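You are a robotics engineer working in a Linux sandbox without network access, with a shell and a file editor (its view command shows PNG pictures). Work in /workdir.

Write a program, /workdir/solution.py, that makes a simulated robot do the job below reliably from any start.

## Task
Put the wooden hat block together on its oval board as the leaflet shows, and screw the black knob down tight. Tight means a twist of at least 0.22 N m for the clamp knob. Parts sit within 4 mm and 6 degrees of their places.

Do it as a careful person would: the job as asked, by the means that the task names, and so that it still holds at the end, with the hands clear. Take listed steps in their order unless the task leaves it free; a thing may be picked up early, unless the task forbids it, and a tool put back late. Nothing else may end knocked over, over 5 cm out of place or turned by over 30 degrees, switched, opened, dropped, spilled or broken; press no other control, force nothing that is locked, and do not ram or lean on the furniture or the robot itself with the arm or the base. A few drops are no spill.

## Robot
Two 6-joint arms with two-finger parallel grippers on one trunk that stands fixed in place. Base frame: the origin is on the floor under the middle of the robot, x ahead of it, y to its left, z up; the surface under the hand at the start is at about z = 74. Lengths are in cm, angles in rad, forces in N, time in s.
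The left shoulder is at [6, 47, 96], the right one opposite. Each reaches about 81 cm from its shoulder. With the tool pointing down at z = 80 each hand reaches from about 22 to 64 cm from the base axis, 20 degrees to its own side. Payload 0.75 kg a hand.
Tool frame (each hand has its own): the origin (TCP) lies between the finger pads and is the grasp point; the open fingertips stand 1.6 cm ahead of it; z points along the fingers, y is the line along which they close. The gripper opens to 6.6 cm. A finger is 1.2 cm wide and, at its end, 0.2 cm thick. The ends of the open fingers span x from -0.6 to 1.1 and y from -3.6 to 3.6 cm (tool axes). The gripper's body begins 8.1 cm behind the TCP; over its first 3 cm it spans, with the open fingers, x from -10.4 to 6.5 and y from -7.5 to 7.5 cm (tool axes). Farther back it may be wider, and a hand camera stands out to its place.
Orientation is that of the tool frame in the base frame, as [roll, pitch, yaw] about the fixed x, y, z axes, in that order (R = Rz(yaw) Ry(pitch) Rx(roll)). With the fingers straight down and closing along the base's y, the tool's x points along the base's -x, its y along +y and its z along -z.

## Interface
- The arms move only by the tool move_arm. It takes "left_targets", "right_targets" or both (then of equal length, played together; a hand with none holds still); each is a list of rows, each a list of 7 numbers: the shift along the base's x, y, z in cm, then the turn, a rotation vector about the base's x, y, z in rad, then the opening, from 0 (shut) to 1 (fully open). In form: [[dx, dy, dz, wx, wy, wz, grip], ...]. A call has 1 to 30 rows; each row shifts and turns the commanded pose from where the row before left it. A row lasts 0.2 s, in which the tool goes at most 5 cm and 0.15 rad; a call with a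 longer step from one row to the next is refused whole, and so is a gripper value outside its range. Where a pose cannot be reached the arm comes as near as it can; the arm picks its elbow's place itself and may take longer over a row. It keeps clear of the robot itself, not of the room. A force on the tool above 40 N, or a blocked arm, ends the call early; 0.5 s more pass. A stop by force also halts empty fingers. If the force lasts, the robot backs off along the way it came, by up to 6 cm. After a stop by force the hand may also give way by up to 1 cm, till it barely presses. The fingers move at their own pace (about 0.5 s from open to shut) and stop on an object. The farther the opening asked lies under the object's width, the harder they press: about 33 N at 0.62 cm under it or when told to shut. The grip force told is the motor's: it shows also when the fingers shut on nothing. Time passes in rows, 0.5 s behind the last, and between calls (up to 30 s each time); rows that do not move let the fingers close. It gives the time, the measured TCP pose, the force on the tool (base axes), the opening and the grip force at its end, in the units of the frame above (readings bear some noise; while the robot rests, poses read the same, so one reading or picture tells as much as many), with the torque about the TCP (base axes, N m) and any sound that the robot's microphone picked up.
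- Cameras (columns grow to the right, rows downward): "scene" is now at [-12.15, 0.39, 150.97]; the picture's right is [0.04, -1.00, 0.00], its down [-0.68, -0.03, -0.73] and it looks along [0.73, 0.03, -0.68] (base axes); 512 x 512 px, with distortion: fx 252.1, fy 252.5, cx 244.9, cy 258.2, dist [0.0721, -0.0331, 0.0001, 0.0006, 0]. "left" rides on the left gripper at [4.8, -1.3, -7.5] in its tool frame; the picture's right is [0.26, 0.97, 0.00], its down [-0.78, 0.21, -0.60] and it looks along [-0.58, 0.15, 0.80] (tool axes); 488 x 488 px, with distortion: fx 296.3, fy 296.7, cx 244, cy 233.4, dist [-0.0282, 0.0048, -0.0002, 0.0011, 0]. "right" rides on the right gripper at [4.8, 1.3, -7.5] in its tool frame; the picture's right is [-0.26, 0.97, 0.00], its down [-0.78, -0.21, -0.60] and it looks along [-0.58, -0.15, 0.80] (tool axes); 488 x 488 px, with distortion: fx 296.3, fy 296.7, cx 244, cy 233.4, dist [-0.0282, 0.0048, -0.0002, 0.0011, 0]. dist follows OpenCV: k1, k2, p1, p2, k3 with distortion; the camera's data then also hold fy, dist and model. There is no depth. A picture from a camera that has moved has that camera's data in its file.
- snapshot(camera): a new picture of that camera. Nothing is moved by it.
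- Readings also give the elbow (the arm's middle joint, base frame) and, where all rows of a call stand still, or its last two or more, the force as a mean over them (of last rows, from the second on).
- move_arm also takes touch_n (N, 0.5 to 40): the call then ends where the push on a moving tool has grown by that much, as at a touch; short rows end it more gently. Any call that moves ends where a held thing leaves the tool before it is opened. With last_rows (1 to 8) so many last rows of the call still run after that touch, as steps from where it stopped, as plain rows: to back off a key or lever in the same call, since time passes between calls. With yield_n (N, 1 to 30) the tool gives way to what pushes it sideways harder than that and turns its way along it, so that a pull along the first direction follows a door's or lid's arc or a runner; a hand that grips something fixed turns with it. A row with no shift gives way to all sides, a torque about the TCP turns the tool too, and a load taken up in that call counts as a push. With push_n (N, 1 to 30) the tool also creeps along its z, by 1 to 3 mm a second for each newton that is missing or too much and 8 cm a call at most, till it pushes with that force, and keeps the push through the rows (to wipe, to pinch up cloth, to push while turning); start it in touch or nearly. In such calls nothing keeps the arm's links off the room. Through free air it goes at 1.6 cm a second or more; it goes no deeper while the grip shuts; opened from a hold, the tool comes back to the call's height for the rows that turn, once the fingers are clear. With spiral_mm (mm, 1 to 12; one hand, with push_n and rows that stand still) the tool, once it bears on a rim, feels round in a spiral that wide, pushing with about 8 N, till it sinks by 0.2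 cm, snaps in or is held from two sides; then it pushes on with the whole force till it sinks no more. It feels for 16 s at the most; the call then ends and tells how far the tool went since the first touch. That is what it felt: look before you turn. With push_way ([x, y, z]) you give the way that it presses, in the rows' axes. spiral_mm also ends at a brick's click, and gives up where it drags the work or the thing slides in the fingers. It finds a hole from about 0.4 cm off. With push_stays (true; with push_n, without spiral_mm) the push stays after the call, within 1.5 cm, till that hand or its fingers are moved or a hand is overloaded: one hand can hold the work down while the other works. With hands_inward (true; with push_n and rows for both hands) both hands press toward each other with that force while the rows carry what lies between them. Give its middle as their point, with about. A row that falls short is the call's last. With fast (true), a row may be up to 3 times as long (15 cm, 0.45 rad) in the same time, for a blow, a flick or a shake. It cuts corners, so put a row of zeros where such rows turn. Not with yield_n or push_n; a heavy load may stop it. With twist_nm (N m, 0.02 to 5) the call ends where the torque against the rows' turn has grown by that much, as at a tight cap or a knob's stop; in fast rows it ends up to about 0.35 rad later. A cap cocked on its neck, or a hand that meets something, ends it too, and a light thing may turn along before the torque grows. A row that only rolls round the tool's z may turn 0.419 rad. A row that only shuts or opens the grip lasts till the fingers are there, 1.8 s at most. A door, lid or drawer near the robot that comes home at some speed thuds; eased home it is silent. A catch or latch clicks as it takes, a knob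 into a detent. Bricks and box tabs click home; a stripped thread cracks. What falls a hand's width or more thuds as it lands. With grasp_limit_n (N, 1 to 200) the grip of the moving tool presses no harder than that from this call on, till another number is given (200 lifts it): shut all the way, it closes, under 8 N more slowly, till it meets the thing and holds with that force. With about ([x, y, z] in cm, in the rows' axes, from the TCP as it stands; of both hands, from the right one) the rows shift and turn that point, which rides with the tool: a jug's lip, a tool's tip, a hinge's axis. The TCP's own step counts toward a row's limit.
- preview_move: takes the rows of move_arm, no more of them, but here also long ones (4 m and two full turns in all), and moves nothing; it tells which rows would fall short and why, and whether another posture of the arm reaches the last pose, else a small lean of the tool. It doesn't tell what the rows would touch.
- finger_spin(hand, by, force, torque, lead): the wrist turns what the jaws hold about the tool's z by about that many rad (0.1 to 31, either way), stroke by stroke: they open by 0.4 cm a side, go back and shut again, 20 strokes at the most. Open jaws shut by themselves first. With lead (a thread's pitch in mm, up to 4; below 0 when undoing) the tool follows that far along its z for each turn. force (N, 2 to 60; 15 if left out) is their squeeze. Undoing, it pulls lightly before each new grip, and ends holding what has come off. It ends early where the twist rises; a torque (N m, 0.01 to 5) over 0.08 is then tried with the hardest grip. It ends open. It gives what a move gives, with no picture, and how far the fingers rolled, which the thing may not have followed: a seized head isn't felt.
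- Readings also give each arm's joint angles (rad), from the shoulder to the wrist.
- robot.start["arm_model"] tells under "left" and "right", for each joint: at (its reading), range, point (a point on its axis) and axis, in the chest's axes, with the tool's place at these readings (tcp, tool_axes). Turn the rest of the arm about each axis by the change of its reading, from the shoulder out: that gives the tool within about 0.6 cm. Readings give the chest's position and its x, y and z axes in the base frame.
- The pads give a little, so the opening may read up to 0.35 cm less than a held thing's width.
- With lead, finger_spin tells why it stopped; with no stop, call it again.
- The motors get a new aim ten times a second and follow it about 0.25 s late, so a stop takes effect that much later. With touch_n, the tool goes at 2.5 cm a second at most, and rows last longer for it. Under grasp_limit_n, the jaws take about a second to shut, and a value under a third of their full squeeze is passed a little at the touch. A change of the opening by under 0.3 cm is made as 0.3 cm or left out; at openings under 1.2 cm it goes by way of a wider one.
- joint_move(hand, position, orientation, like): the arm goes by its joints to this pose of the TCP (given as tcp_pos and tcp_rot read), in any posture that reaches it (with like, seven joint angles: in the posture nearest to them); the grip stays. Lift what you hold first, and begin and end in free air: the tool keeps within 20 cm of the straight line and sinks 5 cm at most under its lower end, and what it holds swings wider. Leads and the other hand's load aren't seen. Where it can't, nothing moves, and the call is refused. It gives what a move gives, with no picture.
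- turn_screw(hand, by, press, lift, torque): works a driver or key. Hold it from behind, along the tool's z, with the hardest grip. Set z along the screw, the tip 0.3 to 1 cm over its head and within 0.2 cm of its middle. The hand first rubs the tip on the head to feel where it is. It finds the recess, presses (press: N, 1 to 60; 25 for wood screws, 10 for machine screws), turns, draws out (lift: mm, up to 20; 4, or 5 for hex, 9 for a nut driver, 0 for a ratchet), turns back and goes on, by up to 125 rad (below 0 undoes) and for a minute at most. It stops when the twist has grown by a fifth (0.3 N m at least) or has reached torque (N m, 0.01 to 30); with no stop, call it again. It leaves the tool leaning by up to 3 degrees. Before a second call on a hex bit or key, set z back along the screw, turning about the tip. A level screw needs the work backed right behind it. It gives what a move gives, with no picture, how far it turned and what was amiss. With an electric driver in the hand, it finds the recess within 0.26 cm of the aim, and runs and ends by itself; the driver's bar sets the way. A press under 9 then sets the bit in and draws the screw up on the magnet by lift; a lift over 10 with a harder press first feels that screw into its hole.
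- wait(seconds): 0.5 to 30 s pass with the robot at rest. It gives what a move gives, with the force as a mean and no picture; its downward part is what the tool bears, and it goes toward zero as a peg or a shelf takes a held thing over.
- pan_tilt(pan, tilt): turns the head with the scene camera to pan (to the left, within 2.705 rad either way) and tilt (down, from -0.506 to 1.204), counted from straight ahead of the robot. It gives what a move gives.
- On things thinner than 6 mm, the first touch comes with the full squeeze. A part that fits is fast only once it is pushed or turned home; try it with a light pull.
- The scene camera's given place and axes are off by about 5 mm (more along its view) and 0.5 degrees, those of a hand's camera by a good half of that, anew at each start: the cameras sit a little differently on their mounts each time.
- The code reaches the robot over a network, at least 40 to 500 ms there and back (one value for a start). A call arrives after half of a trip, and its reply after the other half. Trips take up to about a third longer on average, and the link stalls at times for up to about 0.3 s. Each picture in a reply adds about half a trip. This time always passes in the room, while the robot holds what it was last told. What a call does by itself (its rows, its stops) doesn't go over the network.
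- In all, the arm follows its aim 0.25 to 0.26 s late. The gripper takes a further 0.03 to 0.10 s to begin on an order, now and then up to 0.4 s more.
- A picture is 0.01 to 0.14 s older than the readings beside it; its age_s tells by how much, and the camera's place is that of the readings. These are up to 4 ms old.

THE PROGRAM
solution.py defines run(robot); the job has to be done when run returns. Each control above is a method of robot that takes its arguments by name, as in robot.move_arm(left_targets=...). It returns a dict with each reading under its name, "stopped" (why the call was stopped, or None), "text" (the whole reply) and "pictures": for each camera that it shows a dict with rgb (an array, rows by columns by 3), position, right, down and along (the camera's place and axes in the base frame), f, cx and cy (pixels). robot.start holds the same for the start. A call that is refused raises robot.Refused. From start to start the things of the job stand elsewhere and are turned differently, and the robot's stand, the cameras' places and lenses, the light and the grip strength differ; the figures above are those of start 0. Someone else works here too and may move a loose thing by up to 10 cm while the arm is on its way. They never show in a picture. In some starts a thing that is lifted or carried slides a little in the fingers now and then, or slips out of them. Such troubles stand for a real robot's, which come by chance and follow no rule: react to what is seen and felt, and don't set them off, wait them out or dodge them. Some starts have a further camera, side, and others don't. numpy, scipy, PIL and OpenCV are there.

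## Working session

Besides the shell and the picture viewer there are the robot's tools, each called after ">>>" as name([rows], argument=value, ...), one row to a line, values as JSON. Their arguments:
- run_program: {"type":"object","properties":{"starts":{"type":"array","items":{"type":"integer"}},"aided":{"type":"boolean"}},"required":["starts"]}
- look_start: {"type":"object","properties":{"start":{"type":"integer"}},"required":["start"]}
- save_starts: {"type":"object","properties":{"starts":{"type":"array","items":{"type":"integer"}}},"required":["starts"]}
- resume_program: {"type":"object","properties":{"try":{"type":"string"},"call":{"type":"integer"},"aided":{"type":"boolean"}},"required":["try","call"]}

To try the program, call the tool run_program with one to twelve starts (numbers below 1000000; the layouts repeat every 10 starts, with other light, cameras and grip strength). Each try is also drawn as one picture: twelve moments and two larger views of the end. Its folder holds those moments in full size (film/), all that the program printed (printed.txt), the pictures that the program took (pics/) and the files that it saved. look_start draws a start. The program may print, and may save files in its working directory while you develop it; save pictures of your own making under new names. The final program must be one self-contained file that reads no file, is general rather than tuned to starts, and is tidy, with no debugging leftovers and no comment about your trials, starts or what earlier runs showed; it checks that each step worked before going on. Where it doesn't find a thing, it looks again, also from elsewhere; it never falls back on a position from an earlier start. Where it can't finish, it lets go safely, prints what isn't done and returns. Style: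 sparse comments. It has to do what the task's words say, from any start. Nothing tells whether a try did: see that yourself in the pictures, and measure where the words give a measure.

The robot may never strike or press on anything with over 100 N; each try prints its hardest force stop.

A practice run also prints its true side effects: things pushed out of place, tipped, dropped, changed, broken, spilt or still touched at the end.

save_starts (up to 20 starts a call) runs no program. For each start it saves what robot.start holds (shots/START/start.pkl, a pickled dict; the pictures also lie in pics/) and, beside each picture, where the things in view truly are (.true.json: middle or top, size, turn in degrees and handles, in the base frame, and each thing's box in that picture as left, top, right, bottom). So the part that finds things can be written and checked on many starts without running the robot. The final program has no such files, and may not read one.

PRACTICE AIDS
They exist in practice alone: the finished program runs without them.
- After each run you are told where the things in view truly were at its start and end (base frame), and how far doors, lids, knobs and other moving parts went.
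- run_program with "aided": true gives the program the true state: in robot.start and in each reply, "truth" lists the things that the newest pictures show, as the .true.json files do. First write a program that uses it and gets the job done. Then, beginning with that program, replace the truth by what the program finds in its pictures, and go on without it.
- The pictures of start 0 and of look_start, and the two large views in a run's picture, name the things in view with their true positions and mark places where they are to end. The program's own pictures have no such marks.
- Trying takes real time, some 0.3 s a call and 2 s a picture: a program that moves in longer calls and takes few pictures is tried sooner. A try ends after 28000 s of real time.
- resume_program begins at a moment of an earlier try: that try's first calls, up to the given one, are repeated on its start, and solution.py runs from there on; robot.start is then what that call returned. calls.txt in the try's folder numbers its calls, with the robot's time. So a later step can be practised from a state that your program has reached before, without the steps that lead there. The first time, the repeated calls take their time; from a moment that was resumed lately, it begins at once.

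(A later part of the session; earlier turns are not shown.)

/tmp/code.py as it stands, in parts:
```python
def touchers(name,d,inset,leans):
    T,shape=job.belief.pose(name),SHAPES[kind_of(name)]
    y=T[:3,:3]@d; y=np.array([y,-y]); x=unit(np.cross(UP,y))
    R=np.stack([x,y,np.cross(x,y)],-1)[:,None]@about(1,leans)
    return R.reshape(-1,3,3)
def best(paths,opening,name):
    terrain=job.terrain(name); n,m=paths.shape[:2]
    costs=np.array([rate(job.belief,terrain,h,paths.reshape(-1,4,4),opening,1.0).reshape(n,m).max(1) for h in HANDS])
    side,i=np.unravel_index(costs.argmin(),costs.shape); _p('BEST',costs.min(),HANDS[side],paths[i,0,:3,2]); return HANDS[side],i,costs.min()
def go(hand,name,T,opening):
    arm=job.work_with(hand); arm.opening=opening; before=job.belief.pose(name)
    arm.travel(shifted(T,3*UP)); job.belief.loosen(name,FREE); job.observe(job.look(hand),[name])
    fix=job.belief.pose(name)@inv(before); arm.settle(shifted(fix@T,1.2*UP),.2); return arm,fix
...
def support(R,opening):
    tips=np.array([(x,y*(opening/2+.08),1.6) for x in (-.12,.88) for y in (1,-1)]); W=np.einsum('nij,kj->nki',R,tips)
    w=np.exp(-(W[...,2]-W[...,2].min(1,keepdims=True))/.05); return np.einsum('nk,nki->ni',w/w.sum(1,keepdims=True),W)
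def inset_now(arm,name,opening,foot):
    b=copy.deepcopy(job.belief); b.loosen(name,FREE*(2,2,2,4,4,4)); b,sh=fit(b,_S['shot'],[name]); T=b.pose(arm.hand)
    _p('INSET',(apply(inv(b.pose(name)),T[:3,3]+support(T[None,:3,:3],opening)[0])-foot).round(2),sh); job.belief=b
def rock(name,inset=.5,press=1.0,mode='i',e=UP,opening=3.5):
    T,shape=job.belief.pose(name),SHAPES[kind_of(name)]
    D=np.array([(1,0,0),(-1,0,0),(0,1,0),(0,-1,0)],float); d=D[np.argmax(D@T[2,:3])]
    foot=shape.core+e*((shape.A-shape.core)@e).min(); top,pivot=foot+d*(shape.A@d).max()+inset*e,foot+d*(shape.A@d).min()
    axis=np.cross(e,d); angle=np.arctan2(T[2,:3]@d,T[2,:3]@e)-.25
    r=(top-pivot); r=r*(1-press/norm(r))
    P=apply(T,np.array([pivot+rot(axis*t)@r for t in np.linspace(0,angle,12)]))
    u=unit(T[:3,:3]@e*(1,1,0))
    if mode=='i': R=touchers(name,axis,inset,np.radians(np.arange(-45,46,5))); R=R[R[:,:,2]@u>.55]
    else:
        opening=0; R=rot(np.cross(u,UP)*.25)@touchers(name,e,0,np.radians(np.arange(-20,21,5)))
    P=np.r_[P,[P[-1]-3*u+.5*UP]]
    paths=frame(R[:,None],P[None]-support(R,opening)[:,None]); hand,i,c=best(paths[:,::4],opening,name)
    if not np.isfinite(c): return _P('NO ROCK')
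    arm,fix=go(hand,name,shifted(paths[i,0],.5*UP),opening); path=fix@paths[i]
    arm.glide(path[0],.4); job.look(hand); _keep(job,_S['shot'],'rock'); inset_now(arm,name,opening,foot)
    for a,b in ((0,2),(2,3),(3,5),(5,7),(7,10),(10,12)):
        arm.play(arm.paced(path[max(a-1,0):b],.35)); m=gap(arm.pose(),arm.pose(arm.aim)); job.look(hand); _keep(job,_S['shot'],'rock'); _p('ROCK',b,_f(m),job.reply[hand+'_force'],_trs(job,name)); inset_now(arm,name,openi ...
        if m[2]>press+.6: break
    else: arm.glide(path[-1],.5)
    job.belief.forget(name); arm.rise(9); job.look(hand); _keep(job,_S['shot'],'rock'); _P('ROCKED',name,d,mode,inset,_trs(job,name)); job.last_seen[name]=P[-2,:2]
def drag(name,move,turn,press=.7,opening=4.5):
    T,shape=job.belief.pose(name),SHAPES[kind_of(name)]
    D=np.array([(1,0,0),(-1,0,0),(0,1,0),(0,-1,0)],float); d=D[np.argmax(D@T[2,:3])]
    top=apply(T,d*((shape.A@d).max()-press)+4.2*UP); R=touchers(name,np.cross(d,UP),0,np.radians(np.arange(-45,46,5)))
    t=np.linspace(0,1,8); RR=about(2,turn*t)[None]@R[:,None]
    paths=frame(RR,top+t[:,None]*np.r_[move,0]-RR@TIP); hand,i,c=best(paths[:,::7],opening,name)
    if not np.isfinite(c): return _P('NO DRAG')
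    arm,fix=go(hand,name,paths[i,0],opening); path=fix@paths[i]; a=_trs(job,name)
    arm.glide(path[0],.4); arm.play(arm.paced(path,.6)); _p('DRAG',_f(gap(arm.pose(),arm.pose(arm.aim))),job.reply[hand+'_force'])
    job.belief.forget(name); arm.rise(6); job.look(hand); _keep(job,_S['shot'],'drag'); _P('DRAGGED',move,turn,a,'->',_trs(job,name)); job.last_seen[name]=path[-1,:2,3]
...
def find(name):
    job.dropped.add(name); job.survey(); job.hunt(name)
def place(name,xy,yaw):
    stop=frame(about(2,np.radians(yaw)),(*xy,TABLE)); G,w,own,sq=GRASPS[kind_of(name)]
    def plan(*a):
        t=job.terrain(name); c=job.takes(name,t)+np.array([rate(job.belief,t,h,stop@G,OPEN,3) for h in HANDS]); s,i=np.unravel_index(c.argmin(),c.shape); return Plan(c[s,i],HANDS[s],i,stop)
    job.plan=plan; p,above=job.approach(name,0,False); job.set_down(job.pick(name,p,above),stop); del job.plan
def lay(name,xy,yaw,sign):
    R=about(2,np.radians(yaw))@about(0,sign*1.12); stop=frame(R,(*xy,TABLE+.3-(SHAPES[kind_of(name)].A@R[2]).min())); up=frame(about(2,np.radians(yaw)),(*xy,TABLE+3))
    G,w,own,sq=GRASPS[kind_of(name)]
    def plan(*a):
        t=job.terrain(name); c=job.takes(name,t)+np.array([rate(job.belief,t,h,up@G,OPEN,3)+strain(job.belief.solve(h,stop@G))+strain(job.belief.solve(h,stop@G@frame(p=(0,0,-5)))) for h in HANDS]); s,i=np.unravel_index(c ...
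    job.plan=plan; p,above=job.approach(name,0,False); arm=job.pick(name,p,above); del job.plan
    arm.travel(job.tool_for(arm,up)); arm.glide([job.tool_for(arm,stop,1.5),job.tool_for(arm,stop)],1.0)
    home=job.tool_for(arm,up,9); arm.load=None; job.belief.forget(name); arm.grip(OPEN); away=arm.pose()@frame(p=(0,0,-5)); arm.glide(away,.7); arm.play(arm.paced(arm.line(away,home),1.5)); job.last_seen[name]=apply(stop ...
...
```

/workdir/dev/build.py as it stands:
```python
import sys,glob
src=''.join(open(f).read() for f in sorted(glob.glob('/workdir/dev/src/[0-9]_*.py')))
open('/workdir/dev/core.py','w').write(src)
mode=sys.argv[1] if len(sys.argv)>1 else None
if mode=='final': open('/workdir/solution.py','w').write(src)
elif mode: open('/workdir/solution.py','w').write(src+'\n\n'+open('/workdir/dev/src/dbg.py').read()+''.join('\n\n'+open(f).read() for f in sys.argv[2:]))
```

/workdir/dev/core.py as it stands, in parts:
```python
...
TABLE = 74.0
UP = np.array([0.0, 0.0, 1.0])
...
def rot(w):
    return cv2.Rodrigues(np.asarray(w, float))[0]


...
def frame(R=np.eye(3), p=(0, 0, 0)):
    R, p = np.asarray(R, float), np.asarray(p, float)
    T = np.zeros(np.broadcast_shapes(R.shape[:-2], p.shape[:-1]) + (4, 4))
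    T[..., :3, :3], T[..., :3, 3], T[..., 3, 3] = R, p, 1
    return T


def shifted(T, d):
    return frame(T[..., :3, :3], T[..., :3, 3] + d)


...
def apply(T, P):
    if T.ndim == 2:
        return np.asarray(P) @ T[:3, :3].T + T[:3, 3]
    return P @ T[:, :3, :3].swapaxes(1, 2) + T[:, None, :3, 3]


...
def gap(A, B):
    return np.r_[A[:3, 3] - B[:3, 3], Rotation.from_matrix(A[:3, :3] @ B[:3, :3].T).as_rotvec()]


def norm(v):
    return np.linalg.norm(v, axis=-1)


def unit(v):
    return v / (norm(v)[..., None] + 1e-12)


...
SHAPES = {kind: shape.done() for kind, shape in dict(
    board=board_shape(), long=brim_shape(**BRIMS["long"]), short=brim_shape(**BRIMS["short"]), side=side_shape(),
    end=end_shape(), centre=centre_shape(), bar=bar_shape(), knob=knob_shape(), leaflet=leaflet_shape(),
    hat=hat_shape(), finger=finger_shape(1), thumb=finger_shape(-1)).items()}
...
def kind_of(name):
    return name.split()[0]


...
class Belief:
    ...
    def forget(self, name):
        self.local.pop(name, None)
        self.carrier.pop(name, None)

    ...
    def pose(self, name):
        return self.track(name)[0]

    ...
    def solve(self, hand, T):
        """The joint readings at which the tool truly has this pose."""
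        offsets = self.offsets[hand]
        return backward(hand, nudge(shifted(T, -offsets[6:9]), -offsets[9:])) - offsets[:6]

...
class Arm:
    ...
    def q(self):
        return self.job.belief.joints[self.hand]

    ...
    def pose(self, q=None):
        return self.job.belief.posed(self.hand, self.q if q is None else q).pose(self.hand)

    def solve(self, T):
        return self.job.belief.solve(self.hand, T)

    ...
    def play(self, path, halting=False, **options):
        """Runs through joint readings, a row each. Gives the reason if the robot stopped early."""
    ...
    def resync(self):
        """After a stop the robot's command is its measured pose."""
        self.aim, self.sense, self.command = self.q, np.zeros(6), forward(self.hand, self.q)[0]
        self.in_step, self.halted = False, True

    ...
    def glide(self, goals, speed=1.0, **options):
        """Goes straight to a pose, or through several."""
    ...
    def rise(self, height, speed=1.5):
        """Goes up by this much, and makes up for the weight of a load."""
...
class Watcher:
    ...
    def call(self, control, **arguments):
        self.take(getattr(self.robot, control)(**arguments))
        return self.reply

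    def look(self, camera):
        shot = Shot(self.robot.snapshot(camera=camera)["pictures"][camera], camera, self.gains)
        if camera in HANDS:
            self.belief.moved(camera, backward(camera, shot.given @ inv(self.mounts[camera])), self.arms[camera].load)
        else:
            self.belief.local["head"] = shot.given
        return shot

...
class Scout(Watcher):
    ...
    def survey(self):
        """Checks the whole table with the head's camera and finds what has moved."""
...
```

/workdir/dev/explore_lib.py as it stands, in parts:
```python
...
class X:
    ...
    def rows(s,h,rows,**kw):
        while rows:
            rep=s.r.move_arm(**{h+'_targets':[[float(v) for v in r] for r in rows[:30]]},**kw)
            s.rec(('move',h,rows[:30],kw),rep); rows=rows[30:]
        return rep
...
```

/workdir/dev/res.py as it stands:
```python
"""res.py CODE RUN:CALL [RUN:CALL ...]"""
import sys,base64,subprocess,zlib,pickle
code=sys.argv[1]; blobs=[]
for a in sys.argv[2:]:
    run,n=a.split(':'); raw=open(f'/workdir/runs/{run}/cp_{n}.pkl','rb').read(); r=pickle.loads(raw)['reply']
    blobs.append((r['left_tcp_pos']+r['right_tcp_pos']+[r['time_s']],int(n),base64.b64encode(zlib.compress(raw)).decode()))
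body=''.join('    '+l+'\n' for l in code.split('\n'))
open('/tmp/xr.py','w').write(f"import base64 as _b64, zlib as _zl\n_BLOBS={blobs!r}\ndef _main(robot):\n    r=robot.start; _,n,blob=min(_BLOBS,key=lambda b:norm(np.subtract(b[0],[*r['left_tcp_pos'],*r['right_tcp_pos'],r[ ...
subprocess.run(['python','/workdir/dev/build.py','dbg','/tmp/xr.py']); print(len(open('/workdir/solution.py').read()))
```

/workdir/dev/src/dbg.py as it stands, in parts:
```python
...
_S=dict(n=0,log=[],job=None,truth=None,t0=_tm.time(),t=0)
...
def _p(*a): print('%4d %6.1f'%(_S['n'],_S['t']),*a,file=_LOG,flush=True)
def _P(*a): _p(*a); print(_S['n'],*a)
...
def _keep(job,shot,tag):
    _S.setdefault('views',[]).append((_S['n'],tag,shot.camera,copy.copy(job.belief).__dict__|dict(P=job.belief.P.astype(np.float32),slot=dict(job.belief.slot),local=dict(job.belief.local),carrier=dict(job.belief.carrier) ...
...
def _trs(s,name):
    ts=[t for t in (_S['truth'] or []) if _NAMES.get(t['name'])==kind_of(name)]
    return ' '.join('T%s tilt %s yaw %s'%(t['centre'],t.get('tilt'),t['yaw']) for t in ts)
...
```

```bash
cd /workdir/dev; python - <<'E'
s=open('/tmp/code.py').read()
a=s.index("def rock(name,"); b=s.index("def drag(")
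s=s[:a]+'''def rock(name,inset=1.1,press=1.0,back=1.6,e=UP,opening=0,tilt=.2):
    T,shape=job.belief.pose(name),SHAPES[kind_of(name)]
    D=np.array([(1,0,0),(-1,0,0),(0,1,0),(0,-1,0)],float); d=D[np.argmax(D@T[2,:3])]
    foot=shape.core+e*((shape.A-shape.core)@e).min(); edge=apply(T,foot+d*(shape.A@d).max())
    u=unit(T[:3,:3]@e*(1,1,0)); h=edge[2]-TABLE
    P=np.array([edge+a*u+b*UP for a,b in ((inset,-press),(0,-press),(-.6*back,-press-.1),(-back,-press-.4),(-back,-2.1),(-back,-2.8),(-back,1.7-h),(-back-4,2.2-h))])
    if opening: R=touchers(name,np.cross(e,d),0,[0]); R=rot(np.cross(u,UP)*-.06)@R; R=R[R[:,:,0]@u>0]
    else: R=rot(np.cross(u,UP)*tilt)@touchers(name,e,0,np.radians(np.arange(-20,21,5)))
    paths=frame(R[:,None],P[None]-support(R,opening)[:,None]); hand,i,c=best(paths[:,::3],opening,name)
    if not np.isfinite(c): return _P('NO ROCK')
    arm,fix=go(hand,name,shifted(paths[i,0],.5*UP),opening); path=fix@paths[i]
    arm.glide(path[0],.4); job.look(hand); _keep(job,_S['shot'],'rock'); inset_now(arm,name,opening,foot)
    for n in range(1,7):
        arm.glide(path[n],.35); m=gap(arm.pose(),arm.pose(arm.aim)); job.look(hand); _keep(job,_S['shot'],'rock'); tip=arm.pose()[:3,3]+support(arm.pose()[None,:3,:3],opening)[0]-apply(fix,edge)
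        _p('ROCK',n,'back %.2f down %.2f'%(-tip@u,-tip[2]),job.reply[hand+'_force'],_trs(job,name))
        if m[2]>press+1: break
    else: arm.glide(path[-1],.5)
    job.belief.forget(name); arm.rise(9); job.look(hand); _keep(job,_S['shot'],'rock'); _P('ROCKED',name,d,opening,inset,back,_trs(job,name)); job.last_seen[name]=P[-2,:2]
'''+s[b:]
a=s.index("job.survey()\nname=")
s=s[:a]+'''job.survey()
name='side 2'
for yaw,sign in ((20,-1),(-160,1),(-70,-1)):
    lay(name,(43,-27),yaw,sign); find(name)
    for inset,back,opening in ((1.1,1.6,0),(1.1,1.6,3.5),(1.3,1.1,0)):
        if name in job.dropped: rock(name,inset,1.0,back,opening=opening); find(name)
    if name in job.dropped: break
name='centre 1'
lay(name,(40,-44),90,1); find(name)
for inset,back,opening in ((1.2,1.6,0),(1.2,1.6,3.5),(1.4,1.1,0)):
    T=job.belief.pose(name)
    if name in job.dropped and abs(T[2,1])>.9: rock(name,inset,1.0,back,e=np.array([-1.,0,0])*np.sign(T[1,0]),opening=opening); find(name)
'''
open('/tmp/code.py','w').write(s)
E
python res.py "$(cat /tmp/code.py)" 036_start22:141
```

```text
503066
```

>>> resume_program(try="036_start22", call=141, aided=true)

```text
start 22: the program ran to its end; ended at 604 s after 186 calls; force stops 5, the hardest at 45 N; side effects: none; picture: runs/045_start22/film.png
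truly, at the start (base frame, cm): block board middle [42.1, 6.5, 80.8], turned -177.0 degrees; long brim piece middle [30.0, 37.1, 75.1], turned -87.0 degrees; long brim piece middle [30.7, -24.6, 75.1], turned -87.0 degrees; short brim piece middle [41.6, 31.4, 75.1], turned 173.0 degrees; short brim piece middle [41.8, -21.8, 75.1], turned 176.0 degrees; crown side piece middle [57.0, 46.8, 78.6], turned 2.0 degrees; crown side piece middle [51.7, -27.1, 78.6], turned 94.0 degrees; crown end piece middle [54.1, 27.5, 78.2], turned -19.0 degrees; crown end piece middle [70.7, -25.9, 78.2], turned 12.0 degrees; centre block middle [45.2, -44.8, 78.2], turned -38.0 degrees; dark crease bar middle [54.3, 36.6, 75.0], turned 5.0 degrees; clamp knob middle [35.4, 53.5, 75.0], turned 75.0 degrees
truly, at the end (base frame, cm): block board middle [42.1, 6.5, 80.8], turned -177.0 degrees; long brim piece middle [41.5, 15.3, 76.9], turned -176.0 degrees; long brim piece middle [42.6, -2.2, 76.9], turned 4.0 degrees; short brim piece middle [52.8, 7.2, 76.9], turned 3.0 degrees; short brim piece middle [31.5, 6.0, 76.9], turned -176.0 degrees; crown side piece middle [57.0, 46.8, 78.6], turned 2.0 degrees; crown side piece middle [45.1, -26.6, 76.6], turned 24.0 degrees; crown end piece middle [54.1, 27.5, 78.2], turned -19.0 degrees; crown end piece middle [70.7, -25.9, 78.2], turned 12.0 degrees; centre block middle [47.8, -42.6, 76.4], turned -107.0 degrees; dark crease bar middle [54.3, 36.6, 75.0], turned 5.0 degrees; clamp knob middle [35.4, 53.5, 75.0], turned 75.0 degrees
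172 LAID T[57.0, 46.8, 78.6] tilt 0 yaw 2.0 T[41.3, -23.3, 76.6] tilt 90 yaw 21.0
174 HUNT side 2
193 ROCKED side 2 [ 0. -1.  0.] 0 1.1 1.6 T[57.0, 46.8, 78.6] tilt 0 yaw 2.0 T[42.2, -23.9, 76.6] tilt 90 yaw 21.0
195 HUNT side 2
217 ROCKED side 2 [ 0. -1.  0.] 3.5 1.1 1.6 T[57.0, 46.8, 78.6] tilt 0 yaw 2.0 T[44.0, -26.1, 76.6] tilt 90 yaw 24.0
220 HUNT side 2
237 ROCKED side 2 [ 0. -1.  0.] 0 1.3 1.1 T[57.0, 46.8, 78.6] tilt 0 yaw 2.0 T[45.1, -26.6, 76.6] tilt 90 yaw 24.0
239 HUNT side 2
260 LAID T[42.2, -45.5, 76.4] tilt 90 yaw -115.0
262 HUNT centre 1
284 ROCKED centre 1 [0. 1. 0.] 0 1.2 1.6 T[44.7, -45.9, 76.4] tilt 90 yaw -106.0
287 HUNT centre 1
304 ROCKED centre 1 [0. 1. 0.] 3.5 1.2 1.6 T[46.3, -44.1, 76.4] tilt 90 yaw -106.0
306 HUNT centre 1
323 ROCKED centre 1 [0. 1. 0.] 0 1.4 1.1 T[47.8, -42.6, 76.4] tilt 90 yaw -107.0
325 HUNT centre 1
327 END t 604 real 298 cpu 33
```

```bash
cd /workdir/dev; grep -E "ROCK |INSET|BEST|NOTE" ../runs/045_start22/log.txt | sed 's/T\[57.0, 46.8, 78.6\] tilt 0 yaw 2.0//; s/np.float64//g' | cut -c1-110
```

```text
 176  362.9 BEST 0.19904975903023042 right [-0.071  0.18  -0.981]
 183  378.9 INSET [ 0.29 -2.59  1.19] {'side 2': ((1.0), (57.0))}
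 185  380.9 ROCK 1 back -1.29 down -0.07 [-4.9, 1.9, 16.5]  T[41.5, -23.1, 76.6] tilt 90 yaw 21.0
 187  382.6 ROCK 2 back -0.52 down -0.04 [-7.0, 3.2, 18.3]  T[41.9, -23.8, 76.6] tilt 90 yaw 21.0
 189  384.3 ROCK 3 back -0.49 down -0.05 [-8.5, 3.9, 23.3]  T[41.9, -23.8, 76.6] tilt 90 yaw 21.0
 191  386.1 ROCK 4 back -0.29 down -0.04 [-11.2, -0.2, 34.3]  T[42.1, -23.9, 76.6] tilt 90 yaw 21.0
 197  396.5 BEST 0.058818871026462244 right [ 0.032 -0.052 -0.998]
 202  410.0 INSET [ 0.29 -2.47  1.2 ] {'side 2': ((0.9730727702690846), (77.0))}
 204  412.0 ROCK 1 back -1.20 down 0.10 [0.2, 4.9, 12.0]  T[42.3, -23.9, 76.6] tilt 90 yaw 22.0
 206  413.7 ROCK 2 back -0.26 down 0.10 [3.0, 6.7, 10.1]  T[42.7, -24.7, 76.6] tilt 90 yaw 24.0
 208  415.4 ROCK 3 back -0.23 down 0.12 [-3.3, 6.9, 26.5]  T[42.7, -24.7, 76.6] tilt 90 yaw 24.0
 210  417.2 ROCK 4 back -0.11 down 0.14 [-9.3, 3.2, 36.0]  T[42.9, -24.7, 76.6] tilt 90 yaw 24.0
 211  418.5 NOTE move_arm stopped in row 4 (right hand): the force on the tool passed its limit at 45 N (the r
 212  418.5 ROCK 5 back -0.06 down 0.07 [-1.4, 0.1, 4.1]  T[43.1, -24.7, 76.6] tilt 90 yaw 24.0
 213  421.9 NOTE move_arm stopped in row 14 (right hand): the force on the tool passed its limit at 43 N (the 
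 214  421.9 ROCK 6 back 0.09 down 0.11 [-1.6, -0.8, 3.0]  T[43.5, -24.7, 76.6] tilt 90 yaw 24.0
 222  436.6 BEST 0.2153646949625444 right [-0.084  0.184 -0.979]
 227  446.1 INSET [ 0.23 -2.65  1.49] {'side 2': ((1.0), (60.0))}
 229  448.1 ROCK 1 back -1.52 down -0.12 [-9.7, 1.1, 20.0]  T[44.2, -26.0, 76.6] tilt 90 yaw 24.0
 231  449.6 ROCK 2 back -0.95 down -0.13 [-7.5, 2.0, 18.5]  T[44.5, -26.5, 76.6] tilt 90 yaw 24.0
 233  451.2 ROCK 3 back -0.94 down -0.12 [-10.3, 2.4, 22.8]  T[44.6, -26.5, 76.6] tilt 90 yaw 24.0
 235  452.9 ROCK 4 back -0.57 down -0.13 [-13.2, 0.5, 32.3]  T[45.0, -26.6, 76.6] tilt 90 yaw 24.0
 264  513.0 BEST 0.20070117458503564 right [-0.08  -0.177 -0.981]
 269  523.0 INSET [-1.3   2.42 -0.08] {'centre 1': ((0.9405211196599431), (116.0))}
 271  525.0 ROCK 1 back -0.68 down -0.01 [-10.9, -6.0, 22.3] T[42.9, -45.2, 76.4] tilt 90 yaw -115.0
 273  526.7 ROCK 2 back -0.00 down 0.00 [-11.5, -6.2, 23.1] T[43.5, -44.7, 76.4] tilt 90 yaw -115.0
 275  528.5 ROCK 3 back 0.68 down -0.01 [-10.3, -7.7, 26.5] T[43.9, -44.2, 76.4] tilt 90 yaw -115.0
 276  530.0 NOTE move_arm stopped in row 4 (right hand): the force on the tool passed its limit at 40 N (the r
 277  530.0 ROCK 4 back 0.96 down -0.13 [-2.1, -0.6, 1.0] T[44.4, -43.7, 76.4] tilt 90 yaw -116.0
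 278  533.1 NOTE move_arm stopped in row 12 (right hand): the force on the tool passed its limit at 40 N (the 
 279  533.1 ROCK 5 back 1.33 down -0.05 [-2.3, 0.2, 5.5] T[44.5, -43.6, 76.4] tilt 90 yaw -116.0
 280  536.1 NOTE move_arm stopped in row 12 (right hand): the force on the tool passed its limit at 40 N (the 
 281  536.1 ROCK 6 back 1.61 down -0.05 [-1.6, -0.9, 4.8] T[44.8, -43.5, 76.4] tilt 90 yaw -116.0
 289  549.5 BEST 0.0555115514739745 right [ 0.019  0.057 -0.998]
 294  559.6 INSET [-1.18  2.48 -0.14] {'centre 1': ((1.0), (85.0))}
 296  561.5 ROCK 1 back -0.73 down -0.05 [-10.2, -4.9, 22.1] T[45.1, -45.6, 76.4] tilt 90 yaw -107.0
 298  563.3 ROCK 2 back 0.01 down -0.05 [-8.6, -5.1, 20.9] T[45.5, -45.0, 76.4] tilt 90 yaw -107.0
 300  565.0 ROCK 3 back 0.74 down -0.05 [-9.8, -5.3, 24.5] T[46.0, -44.3, 76.4] tilt 90 yaw -107.0
 302  566.7 ROCK 4 back 1.03 down -0.02 [-10.5, -4.7, 36.8] T[46.3, -44.1, 76.4] tilt 90 yaw -107.0
 308  578.0 BEST 0.21549549468502815 right [-0.055 -0.193 -0.98 ]
 313  587.5 INSET [-1.44  2.47 -0.19] {'centre 1': ((0.9565843074188286), (136.4))}
 315  589.7 ROCK 1 back -0.88 down 0.02 [-9.5, -6.1, 18.4] T[46.9, -43.7, 76.4] tilt 90 yaw -107.0
 317  591.2 ROCK 2 back -0.39 down 0.02 [-7.7, -6.7, 17.6] T[47.2, -43.2, 76.4] tilt 90 yaw -107.0
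 319  592.8 ROCK 3 back -0.03 down 0.03 [-10.3, -6.7, 22.0] T[47.4, -42.9, 76.4] tilt 90 yaw -107.0
 321  594.3 ROCK 4 back 0.35 down 0.02 [-10.3, -5.4, 32.0] T[47.8, -42.6, 76.4] tilt 90 yaw -107.0
```

```bash
cd /workdir/dev; python - <<'E'
s=open('/tmp/code.py').read()
s=s.replace("((inset,-press),(0,-press),(-.6*back,-press-.1),(-back,-press-.4),(-back,-2.1),","((inset,-press),(0,-press),(-.6*back,-press-.1),(-back,-press-.5),(-back,-2.2),")
s=s.replace("if m[2]>press+1: break","if m[2]>press+.9 or n>2 and tip[2]>-.1 and -tip@u>0: break")
s=s.replace("((1.1,1.6,0),(1.1,1.6,3.5),(1.3,1.1,0))","((.8,1.8,0),(.8,1.8,3.5),(.7,1.5,0))").replace("((1.2,1.6,0),(1.2,1.6,3.5),(1.4,1.1,0))","((.8,1.5,0),(.8,1.5,3.5),(.7,1.1,0))")
open('/tmp/code.py','w').write(s)
E
python res.py "$(cat /tmp/code.py)" 036_start22:141
```

```text
503096
```

>>> resume_program(try="036_start22", call=141, aided=true)

```text
start 22: the program ran to its end; ended at 549 s after 149 calls; force stops 0; side effects: none; picture: runs/046_start22/film.png
truly, at the start (base frame, cm): block board middle [42.1, 6.5, 80.8], turned -177.0 degrees; long brim piece middle [30.0, 37.1, 75.1], turned -87.0 degrees; long brim piece middle [30.7, -24.6, 75.1], turned -87.0 degrees; short brim piece middle [41.6, 31.4, 75.1], turned 173.0 degrees; short brim piece middle [41.8, -21.8, 75.1], turned 176.0 degrees; crown side piece middle [57.0, 46.8, 78.6], turned 2.0 degrees; crown side piece middle [51.7, -27.1, 78.6], turned 94.0 degrees; crown end piece middle [54.1, 27.5, 78.2], turned -19.0 degrees; crown end piece middle [70.7, -25.9, 78.2], turned 12.0 degrees; centre block middle [45.2, -44.8, 78.2], turned -38.0 degrees; dark crease bar middle [54.3, 36.6, 75.0], turned 5.0 degrees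; clamp knob middle [35.4, 53.5, 75.0], turned 75.0 degrees
truly, at the end (base frame, cm): block board middle [42.1, 6.5, 80.8], turned -177.0 degrees; long brim piece middle [41.5, 15.3, 76.9], turned -176.0 degrees; long brim piece middle [42.6, -2.2, 76.9], turned 4.0 degrees; short brim piece middle [52.8, 7.2, 76.9], turned 3.0 degrees; short brim piece middle [31.5, 6.0, 76.9], turned -176.0 degrees; crown side piece middle [57.0, 46.8, 78.6], turned 2.0 degrees; crown side piece middle [42.9, -22.6, 76.6], turned 14.0 degrees; crown end piece middle [54.1, 27.5, 78.2], turned -19.0 degrees; crown end piece middle [70.7, -25.9, 78.2], turned 12.0 degrees; centre block middle [42.8, -43.7, 77.8], turned 152.0 degrees; dark crease bar middle [54.3, 36.6, 75.0], turned 5.0 degrees; clamp knob middle [35.4, 53.5, 75.0], turned 75.0 degrees
170 LAID T[57.0, 46.8, 78.6] tilt 0 yaw 2.0 T[41.6, -23.1, 76.6] tilt 90 yaw 22.0
172 HUNT side 2
196 ROCKED side 2 [ 0. -1.  0.] 0 0.8 1.8 T[57.0, 46.8, 78.6] tilt 0 yaw 2.0 T[42.0, -22.2, 76.6] tilt 90 yaw 17.0
198 HUNT side 2
213 ROCKED side 2 [ 0. -1.  0.] 3.5 0.8 1.8 T[57.0, 46.8, 78.6] tilt 0 yaw 2.0 T[42.2, -23.2, 76.6] tilt 90 yaw 22.0
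215 HUNT side 2
237 ROCKED side 2 [ 0. -1.  0.] 0 0.7 1.5 T[57.0, 46.8, 78.6] tilt 0 yaw 2.0 T[42.9, -22.6, 76.6] tilt 90 yaw 14.0
239 HUNT side 2
261 LAID T[42.0, -45.2, 76.4] tilt 90 yaw -118.0
263 HUNT centre 1
286 ROCKED centre 1 [0. 1. 0.] 0 0.8 1.5 T[42.8, -43.7, 77.8] tilt 90 yaw 152.0
288 HUNT centre 1
290 END t 549 real 239 cpu 27
```

```bash
cd /workdir/dev; grep -E "ROCK |INSET|BEST|NOTE" ../runs/046_start22/log.txt | sed 's/T\[57.0, 46.8, 78.6\] tilt 0 yaw 2.0//; s/np.float64//g' | cut -c13-100
```

```text
BEST 0.19914271405336706 right [-0.073  0.179 -0.981]
INSET [ 0.05 -2.56  0.86] {'side 2': ((1.0), (54.0))}
ROCK 1 back -0.87 down -0.03 [-5.3, 0.5, 19.6]  T[41.8, -23.0, 76.6] tilt 90 yaw 22.0
ROCK 2 back -0.36 down -0.07 [-9.0, 0.5, 22.9]  T[41.9, -23.3, 77.0] tilt 85 yaw 22.0
ROCK 3 back 2.29 down 1.26 [3.9, -0.5, 3.9]  T[42.8, -25.0, 79.2] tilt 42 yaw 18.0
ROCK 4 back 2.31 down 2.01 [0.5, -1.7, 3.5]  T[42.8, -25.1, 79.3] tilt 34 yaw 17.0
ROCK 5 back 2.09 down 2.66 [0.6, -0.5, 2.4]  T[42.0, -22.2, 76.6] tilt 90 yaw 17.0
ROCK 6 back 2.11 down 3.45 [1.8, -0.1, 0.7]  T[42.0, -22.2, 76.6] tilt 90 yaw 17.0
BEST 0.059524810873742624 right [ 0.033 -0.052 -0.998]
INSET [ 0.88 -2.45  0.75] {'side 2': ((0.9865887626099255), (77.0))}
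ROCK 1 back -0.83 down 0.04 [0.8, 4.2, 10.3]  T[42.0, -22.2, 76.6] tilt 90 yaw 17.0
ROCK 2 back 0.18 down 0.03 [4.7, 7.0, 6.4]  T[42.2, -23.1, 76.6] tilt 90 yaw 22.0
ROCK 3 back 0.26 down 0.04 [-2.3, 5.2, 20.7]  T[42.2, -23.1, 76.6] tilt 90 yaw 22.0
BEST 0.21100747531018643 right [-0.076  0.184 -0.98 ]
INSET [ 0.41 -2.7   0.7 ] {'side 2': ((1.0), (67.19999999999999))}
ROCK 1 back -0.68 down -0.13 [-1.6, 1.5, 18.3]  T[42.5, -23.0, 76.6] tilt 90 yaw 22.0
ROCK 2 back -0.57 down -0.15 [-4.8, 2.9, 21.2]  T[42.5, -23.1, 76.7] tilt 89 yaw 22.0
ROCK 3 back 1.81 down 1.28 [1.7, -0.8, 4.4]  T[43.4, -24.4, 79.1] tilt 43 yaw 14.0
ROCK 4 back 1.73 down 2.21 [0.7, 0.2, 2.0]  T[42.9, -22.6, 76.6] tilt 90 yaw 14.0
ROCK 5 back 1.72 down 2.73 [-0.5, -0.1, 3.3]  T[42.9, -22.6, 76.6] tilt 90 yaw 14.0
ROCK 6 back 1.71 down 3.52 [0.0, -0.4, 2.6]  T[42.9, -22.6, 76.6] tilt 90 yaw 14.0
BEST 0.20291689314781985 right [-0.09  -0.174 -0.981]
INSET [-0.73  2.45 -0.01] {'centre 1': ((0.9767839315286374), (113.8))}
ROCK 1 back -0.01 down -0.06 [-8.2, -2.0, 21.9] T[42.5, -44.9, 76.8] tilt 90 yaw -117.0
ROCK 2 back 1.71 down 0.10 [-1.5, 2.1, 16.2] T[43.0, -43.9, 77.8] tilt 90 yaw -117.0
ROCK 3 back 1.66 down 1.39 [-2.7, 0.4, 2.0] T[42.7, -44.0, 78.5] tilt 90 yaw -115.0
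ROCK 4 back 1.86 down 2.11 [0.7, 1.3, 2.1] T[42.9, -43.5, 77.8] tilt 90 yaw 153.0
ROCK 5 back 1.84 down 2.64 [0.3, 0.0, 3.6] T[42.9, -43.6, 77.8] tilt 90 yaw -123.0
ROCK 6 back 1.61 down 3.00 [0.5, -0.2, 2.8] T[42.8, -43.7, 77.8] tilt 90 yaw -130.0
```

```bash
cd /workdir/dev; python - <<'E'
s=open('/tmp/code.py').read()
s=s.replace("(-back,-2.2),(-back,-2.8),(-back,1.7-h),(-back-4,2.2-h))","(-back-.3,-press-.6),(-back-more,1.2-h),(-back-more,1.2-h),(-back-4,2.2-h))")
s=s.replace("opening=0,tilt=.2):","opening=0,tilt=.2,more=.4):")
a=s.index("    for n in range(1,7):"); b=s.index("    else: arm.glide(path[-1],.5)")
s=s[:a]+'''    for n in (2,3,4,5):
        if n==4 and tip[2]<-.4: continue
        if n==5:
            if tip[2]>-.4: break
            arm.play([arm.solve(path[5])]*3)
        else: arm.glide(path[n],.35)
        m=gap(arm.pose(),arm.pose(arm.aim)); job.look(hand); _keep(job,_S['shot'],'rock'); tip=arm.pose()[:3,3]+support(arm.pose()[None,:3,:3],opening)[0]-apply(fix,edge)
        _p('ROCK',n,'back %.2f down %.2f'%(-tip@u,-tip[2]),job.reply[hand+'_force'],_trs(job,name))
'''+s[b:]
s=s.replace("for inset,back,opening in ((.8,1.8,0),(.8,1.8,3.5),(.7,1.5,0)):\n        if name in job.dropped: rock(name,inset,1.0,back,opening=opening)","for inset,back,more in ((.85,1.7,.6),(.85,1.7,0),(.85,1.9,1.2)):\n        if name in job.dropped: rock(name,inset,1.0,back,more=more)")
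s=s[:s.index("name='centre 1'")]
open('/tmp/code.py','w').write(s)
E
python res.py "$(cat /tmp/code.py)" 036_start22:141
```

```text
502912
```

>>> resume_program(try="036_start22", call=141, aided=true)

```text
start 22: the program ran to its end; ended at 448 s after 91 calls; force stops 0; side effects: none; picture: runs/047_start22/film.png
truly, at the start (base frame, cm): block board middle [42.1, 6.5, 80.8], turned -177.0 degrees; long brim piece middle [30.0, 37.1, 75.1], turned -87.0 degrees; long brim piece middle [30.7, -24.6, 75.1], turned -87.0 degrees; short brim piece middle [41.6, 31.4, 75.1], turned 173.0 degrees; short brim piece middle [41.8, -21.8, 75.1], turned 176.0 degrees; crown side piece middle [57.0, 46.8, 78.6], turned 2.0 degrees; crown side piece middle [51.7, -27.1, 78.6], turned 94.0 degrees; crown end piece middle [54.1, 27.5, 78.2], turned -19.0 degrees; crown end piece middle [70.7, -25.9, 78.2], turned 12.0 degrees; centre block middle [45.2, -44.8, 78.2], turned -38.0 degrees; dark crease bar middle [54.3, 36.6, 75.0], turned 5.0 degrees; clamp knob middle [35.4, 53.5, 75.0], turned 75.0 degrees
truly, at the end (base frame, cm): block board middle [42.1, 6.5, 80.8], turned -177.0 degrees; long brim piece middle [41.5, 15.3, 76.9], turned -176.0 degrees; long brim piece middle [42.6, -2.2, 76.9], turned 4.0 degrees; short brim piece middle [52.8, 7.2, 76.9], turned 3.0 degrees; short brim piece middle [31.5, 6.0, 76.9], turned -176.0 degrees; crown side piece middle [57.0, 46.8, 78.6], turned 2.0 degrees; crown side piece middle [41.5, -23.1, 76.6], turned 18.0 degrees; crown end piece middle [54.1, 27.5, 78.2], turned -19.0 degrees; crown end piece middle [70.7, -25.9, 78.2], turned 12.0 degrees; centre block middle [45.2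, -44.8, 78.2], turned -38.0 degrees; dark crease bar middle [54.3, 36.6, 75.0], turned 5.0 degrees; clamp knob middle [35.4, 53.5, 75.0], turned 75.0 degrees
171 LAID T[57.0, 46.8, 78.6] tilt 0 yaw 2.0 T[41.5, -23.5, 76.6] tilt 90 yaw 21.0
173 HUNT side 2
190 ROCKED side 2 [ 0. -1.  0.] 0 0.85 1.7 T[57.0, 46.8, 78.6] tilt 0 yaw 2.0 T[40.6, -22.7, 76.6] tilt 90 yaw 23.0
192 HUNT side 2
210 ROCKED side 2 [ 0. -1.  0.] 0 0.85 1.7 T[57.0, 46.8, 78.6] tilt 0 yaw 2.0 T[41.0, -22.9, 76.6] tilt 90 yaw 25.0
212 HUNT side 2
228 ROCKED side 2 [ 0. -1.  0.] 0 0.85 1.9 T[57.0, 46.8, 78.6] tilt 0 yaw 2.0 T[41.5, -23.1, 76.6] tilt 90 yaw 18.0
230 HUNT side 2
232 END t 448 real 149 cpu 21
```

```bash
cd /workdir/dev; grep -E "ROCK |INSET|NOTE" ../runs/047_start22/log.txt | sed 's/T\[57.0, 46.8, 78.6\] tilt 0 yaw 2.0//; s/np.float64//g' | cut -c13-100
```

```text
INSET [ 0.19 -2.61  0.91] {'side 2': ((1.0), (70.19999999999999))}
ROCK 2 back -0.68 down -0.12 [-6.3, 2.5, 20.9]  T[41.5, -23.5, 76.8] tilt 87 yaw 21.0
ROCK 3 back 2.29 down 1.27 [1.1, -1.1, 3.7]  T[42.0, -25.6, 79.2] tilt 42 yaw 23.0
ROCK 5 back 2.31 down 3.98 [1.1, 1.0, 2.0]  T[40.6, -22.7, 76.6] tilt 90 yaw 23.0
INSET [ 0.16 -2.59  0.98] {'side 2': ((1.0), (55.0))}
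ROCK 2 back -0.89 down -0.09 [-7.4, 3.6, 20.0]  T[40.8, -22.6, 76.7] tilt 89 yaw 23.0
ROCK 3 back 0.69 down -0.13 [-7.9, -1.4, 30.5]  T[41.4, -23.5, 77.8] tilt 74 yaw 23.0
ROCK 4 back 2.25 down 1.34 [0.6, -1.7, 3.7]  T[41.6, -24.3, 79.1] tilt 44 yaw 25.0
ROCK 5 back 1.62 down 3.98 [-1.7, -0.4, 2.0]  T[41.0, -22.9, 76.6] tilt 90 yaw 25.0
INSET [ 0.18 -2.8   0.93] {'side 2': ((1.0), (57.0))}
ROCK 2 back 2.03 down 0.14 [-2.0, -4.1, 12.1]  T[41.8, -24.8, 78.6] tilt 58 yaw 25.0
ROCK 3 back 2.16 down 1.22 [-3.4, -1.7, 3.4]  T[41.7, -23.8, 78.8] tilt 54 yaw 18.0
ROCK 5 back 3.24 down 3.88 [-5.8, -1.8, 2.3]  T[41.5, -23.1, 76.6] tilt 90 yaw 18.0
```

```bash
cd /workdir/dev; python - <<'E'
s=open('/tmp/code.py').read()
a=s.index("    for n in (2,3,4,5):"); b=s.index("    job.belief.forget(name); arm.rise(9)")
s=s[:a]+'''    rows=np.array([-back*u-more*UP,-back*u*.7+.5*more*UP,0*u])
    r=job.call('move_arm',**{hand+'_targets':[[*map(float,v),0,0,0,0] for v in rows]},fast=back>4.8)
    if r['stopped']: arm.resync()
    else: arm.command=shifted(arm.command,rows.sum(0)); arm.aim=arm.solve(shifted(arm.pose(arm.aim),rows.sum(0)))
'''+s[b:]
s=s.replace("((inset,-press),(0,-press),(-.6*back,-press-.1),(-back,-press-.5),(-back-.3,-press-.6),(-back-more,1.2-h),(-back-more,1.2-h),(-back-4,2.2-h))","((inset,-press),(0,-1),(0,-1),(-back,-1.5),(0,-1),(0,-1),(-1.7*back,-1),(-back,-1))")
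s=s.replace("((.85,1.7,.6),(.85,1.7,0),(.85,1.9,1.2))","((.8,4.6,.9),(.8,6.5,1.2),(.8,8,1.6))")
open('/tmp/code.py','w').write(s)
E
python res.py "$(cat /tmp/code.py)" 036_start22:141
```

```text
502642
```

>>> resume_program(try="036_start22", call=141, aided=true)

```text
start 22: the program ran to its end; ended at 401 s after 54 calls; force stops 0; side effects: none; picture: runs/048_start22/film.png
truly, at the start (base frame, cm): block board middle [42.1, 6.5, 80.8], turned -177.0 degrees; long brim piece middle [30.0, 37.1, 75.1], turned -87.0 degrees; long brim piece middle [30.7, -24.6, 75.1], turned -87.0 degrees; short brim piece middle [41.6, 31.4, 75.1], turned 173.0 degrees; short brim piece middle [41.8, -21.8, 75.1], turned 176.0 degrees; crown side piece middle [57.0, 46.8, 78.6], turned 2.0 degrees; crown side piece middle [51.7, -27.1, 78.6], turned 94.0 degrees; crown end piece middle [54.1, 27.5, 78.2], turned -19.0 degrees; crown end piece middle [70.7, -25.9, 78.2], turned 12.0 degrees; centre block middle [45.2, -44.8, 78.2], turned -38.0 degrees; dark crease bar middle [54.3, 36.6, 75.0], turned 5.0 degrees; clamp knob middle [35.4, 53.5, 75.0], turned 75.0 degrees
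truly, at the end (base frame, cm): block board middle [42.1, 6.5, 80.8], turned -177.0 degrees; long brim piece middle [41.5, 15.3, 76.9], turned -176.0 degrees; long brim piece middle [42.6, -2.2, 76.9], turned 4.0 degrees; short brim piece middle [52.8, 7.2, 76.9], turned 3.0 degrees; short brim piece middle [31.5, 6.0, 76.9], turned -176.0 degrees; crown side piece middle [57.0, 46.8, 78.6], turned 2.0 degrees; crown side piece middle [43.7, -27.9, 76.6], turned 22.0 degrees; crown end piece middle [54.1, 27.5, 78.2], turned -19.0 degrees; crown end piece middle [70.7, -25.9, 78.2], turned 12.0 degrees; centre block middle [45.2, -44.8, 78.2], turned -38.0 degrees; dark crease bar middle [54.3, 36.6, 75.0], turned 5.0 degrees; clamp knob middle [35.4, 53.5, 75.0], turned 75.0 degrees
170 LAID T[57.0, 46.8, 78.6] tilt 0 yaw 2.0 T[41.4, -23.2, 76.6] tilt 90 yaw 21.0
172 HUNT side 2
183 ROCKED side 2 [ 0. -1.  0.] 0 0.8 4.6 T[57.0, 46.8, 78.6] tilt 0 yaw 2.0 T[43.7, -27.9, 76.6] tilt 90 yaw 22.0
185 HUNT side 2
187 NO ROCK
189 HUNT side 2
191 NO ROCK
193 HUNT side 2
195 END t 401 real 113 cpu 19
```

```bash
cd /workdir/dev; grep -E "ROCK |INSET|NOTE" ../runs/048_start22/log.txt | sed 's/T\[57.0, 46.8, 78.6\] tilt 0 yaw 2.0//; s/np.float64//g' | cut -c13-100
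```

```text
INSET [ 0.3  -2.57  0.8 ] {'side 2': ((1.0), (54.0))}
```

```bash
cd /workdir/dev; python - <<'E'
s=open('/tmp/code.py').read()
a=s.index("def rock(name,"); b=s.index("def drag(")
s=s[:a]+'''def rock(name,inset,way,speed,opening=None,tilt=.2,press=1.0,e=UP):
    T,shape=job.belief.pose(name),SHAPES[kind_of(name)]
    D=np.array([(1,0,0),(-1,0,0),(0,1,0),(0,-1,0)],float); d=D[np.argmax(D@T[2,:3])]
    foot=shape.core+e*((shape.A-shape.core)@e).min(); edge=apply(T,foot+d*(shape.A@d).max())
    u=unit(T[:3,:3]@e*(1,1,0)); h=edge[2]-TABLE
    P=np.array([edge-a*u-b*UP for a,b in ((-inset,press),*way)])
    if opening is not None: R=touchers(name,np.cross(e,d),0,[0]); R=rot(np.cross(u,UP)*-.06)@R; R=R[R[:,:,0]@u>0]
    else: opening=0; R=rot(np.cross(u,UP)*tilt)@touchers(name,e,0,np.radians(np.arange(-20,21,5)))
    paths=frame(R[:,None],P[None]-support(R,opening)[:,None]); hand,i,c=best(paths,opening,name)
    if not np.isfinite(c): return _P('NO ROCK')
    arm,fix=go(hand,name,shifted(paths[i,0],.5*UP),opening); path=fix@paths[i]
    arm.glide(path[0],.4); job.look(hand); _keep(job,_S['shot'],'rock'); inset_now(arm,name,opening,foot)
    along=np.r_[0,np.cumsum(norm(np.diff(path[:,:3,3],axis=0)))]; q=arm.solve(path); at=np.r_[np.arange(speed,along[-1],speed),along[-1]]
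    arm.play(np.stack([np.interp(at,along,j) for j in q.T],1)); job.look(hand); _keep(job,_S['shot'],'rock'); tip=arm.pose()[:3,3]+support(arm.pose()[None,:3,:3],opening)[0]-apply(fix,edge)
    _p('ROCK','back %.2f down %.2f'%(-tip@u,-tip[2]),job.reply[hand+'_force'],_trs(job,name))
    if tip[2]<-1: arm.glide(shifted(arm.pose(),-2.5*u+.5*UP),.6)
    job.belief.forget(name); arm.rise(9); job.look(hand); _keep(job,_S['shot'],'rock'); _P('ROCKED',d,inset,way,speed,opening,_trs(job,name)); job.last_seen[name]=P[-2,:2]
'''+s[b:]
a=s.index("job.survey()\nname=")
s=s[:a]+'''job.survey()
name='side 2'
A=((1.0,1.1),(1.9,1.5),(2.6,3.5)); B=((1.5,1.1),(2.6,1.7),(3.6,3.6)); C=((1.5,1.2),(3.0,1.9),(5.5,2.8))
for yaw,sign in ((-80,-1),(100,1),(-80,-1)):
    lay(name,(44,-27),yaw,sign); find(name)
    for args in ((.8,A,.6),(.8,B,.8),(.5,A,.6,0),(.5,A,.6,2.5),(.7,C,2.5),(.5,B,1.0,2.5),(.7,C,4.0)):
        if name in job.dropped: rock(name,*args); find(name)
    if name in job.dropped: break
'''
open('/tmp/code.py','w').write(s)
E
python res.py "$(cat /tmp/code.py)" 036_start22:141
```

```text
502888
```

>>> resume_program(try="036_start22", call=141, aided=true)

```text
start 22: the program ran to its end; ended at 296 s after 2 calls; force stops 0; side effects: none; picture: runs/049_start22/film.png
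truly, at the start (base frame, cm): block board middle [42.1, 6.5, 80.8], turned -177.0 degrees; long brim piece middle [30.0, 37.1, 75.1], turned -87.0 degrees; long brim piece middle [30.7, -24.6, 75.1], turned -87.0 degrees; short brim piece middle [41.6, 31.4, 75.1], turned 173.0 degrees; short brim piece middle [41.8, -21.8, 75.1], turned 176.0 degrees; crown side piece middle [57.0, 46.8, 78.6], turned 2.0 degrees; crown side piece middle [51.7, -27.1, 78.6], turned 94.0 degrees; crown end piece middle [54.1, 27.5, 78.2], turned -19.0 degrees; crown end piece middle [70.7, -25.9, 78.2], turned 12.0 degrees; centre block middle [45.2, -44.8, 78.2], turned -38.0 degrees; dark crease bar middle [54.3, 36.6, 75.0], turned 5.0 degrees; clamp knob middle [35.4, 53.5, 75.0], turned 75.0 degrees
truly, at the end (base frame, cm): block board middle [42.1, 6.5, 80.8], turned -177.0 degrees; long brim piece middle [41.5, 15.3, 76.9], turned -176.0 degrees; long brim piece middle [42.6, -2.2, 76.9], turned 4.0 degrees; short brim piece middle [52.8, 7.2, 76.9], turned 3.0 degrees; short brim piece middle [31.5, 6.0, 76.9], turned -176.0 degrees; crown side piece middle [57.0, 46.8, 78.6], turned 2.0 degrees; crown side piece middle [51.7, -27.1, 78.6], turned 94.0 degrees; crown end piece middle [54.1, 27.5, 78.2], turned -19.0 degrees; crown end piece middle [70.7, -25.9, 78.2], turned 12.0 degrees; centre block middle [45.2, -44.8, 78.2], turned -38.0 degrees; dark crease bar middle [54.3, 36.6, 75.0], turned 5.0 degrees; clamp knob middle [35.4, 53.5, 75.0], turned 75.0 degrees
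Traceback (most recent call last):
  File "solution.py", line 2262, in run
    try: _main(_Rec(robot))
  File "solution.py", line 2346, in _main
    lay(name,(44,-27),yaw,sign); find(name)
  File "solution.py", line 2338, in lay
    job.plan=plan; p,above=job.approach(name,0,False); arm=job.pick(name,p,above); del job.plan
  File "solution.py", line 1735, in approach
    raise Trouble(f"the {title(name)} is out of reach")
<run_path>.Trouble: the crown side piece is out of reach

143 END t 296 real 6 cpu 1
```

```bash
cd /workdir/dev; grep -E "ROCK |INSET|NOTE" ../runs/049_start22/log.txt | sed 's/T\[57.0, 46.8, 78.6\] tilt 0 yaw 2.0//; s/np.float64//g' | cut -c13-100
```

```text
(no output)
```

```bash
cd /workdir/dev; python - <<'E'
s=open('/tmp/code.py').read()
s=s.replace("for yaw,sign in ((-80,-1),(100,1),(-80,-1)):\n    lay(name,(44,-27),yaw,sign)","place('centre 1',(58,-56),0); job.survey()\nfor yaw,sign in ((20,-1),(-160,1),(20,-1)):\n    lay(name,(43,-27),yaw,sign)")
open('/tmp/code.py','w').write(s)
E
python res.py "$(cat /tmp/code.py)" 036_start22:141
```

```text
502934
```

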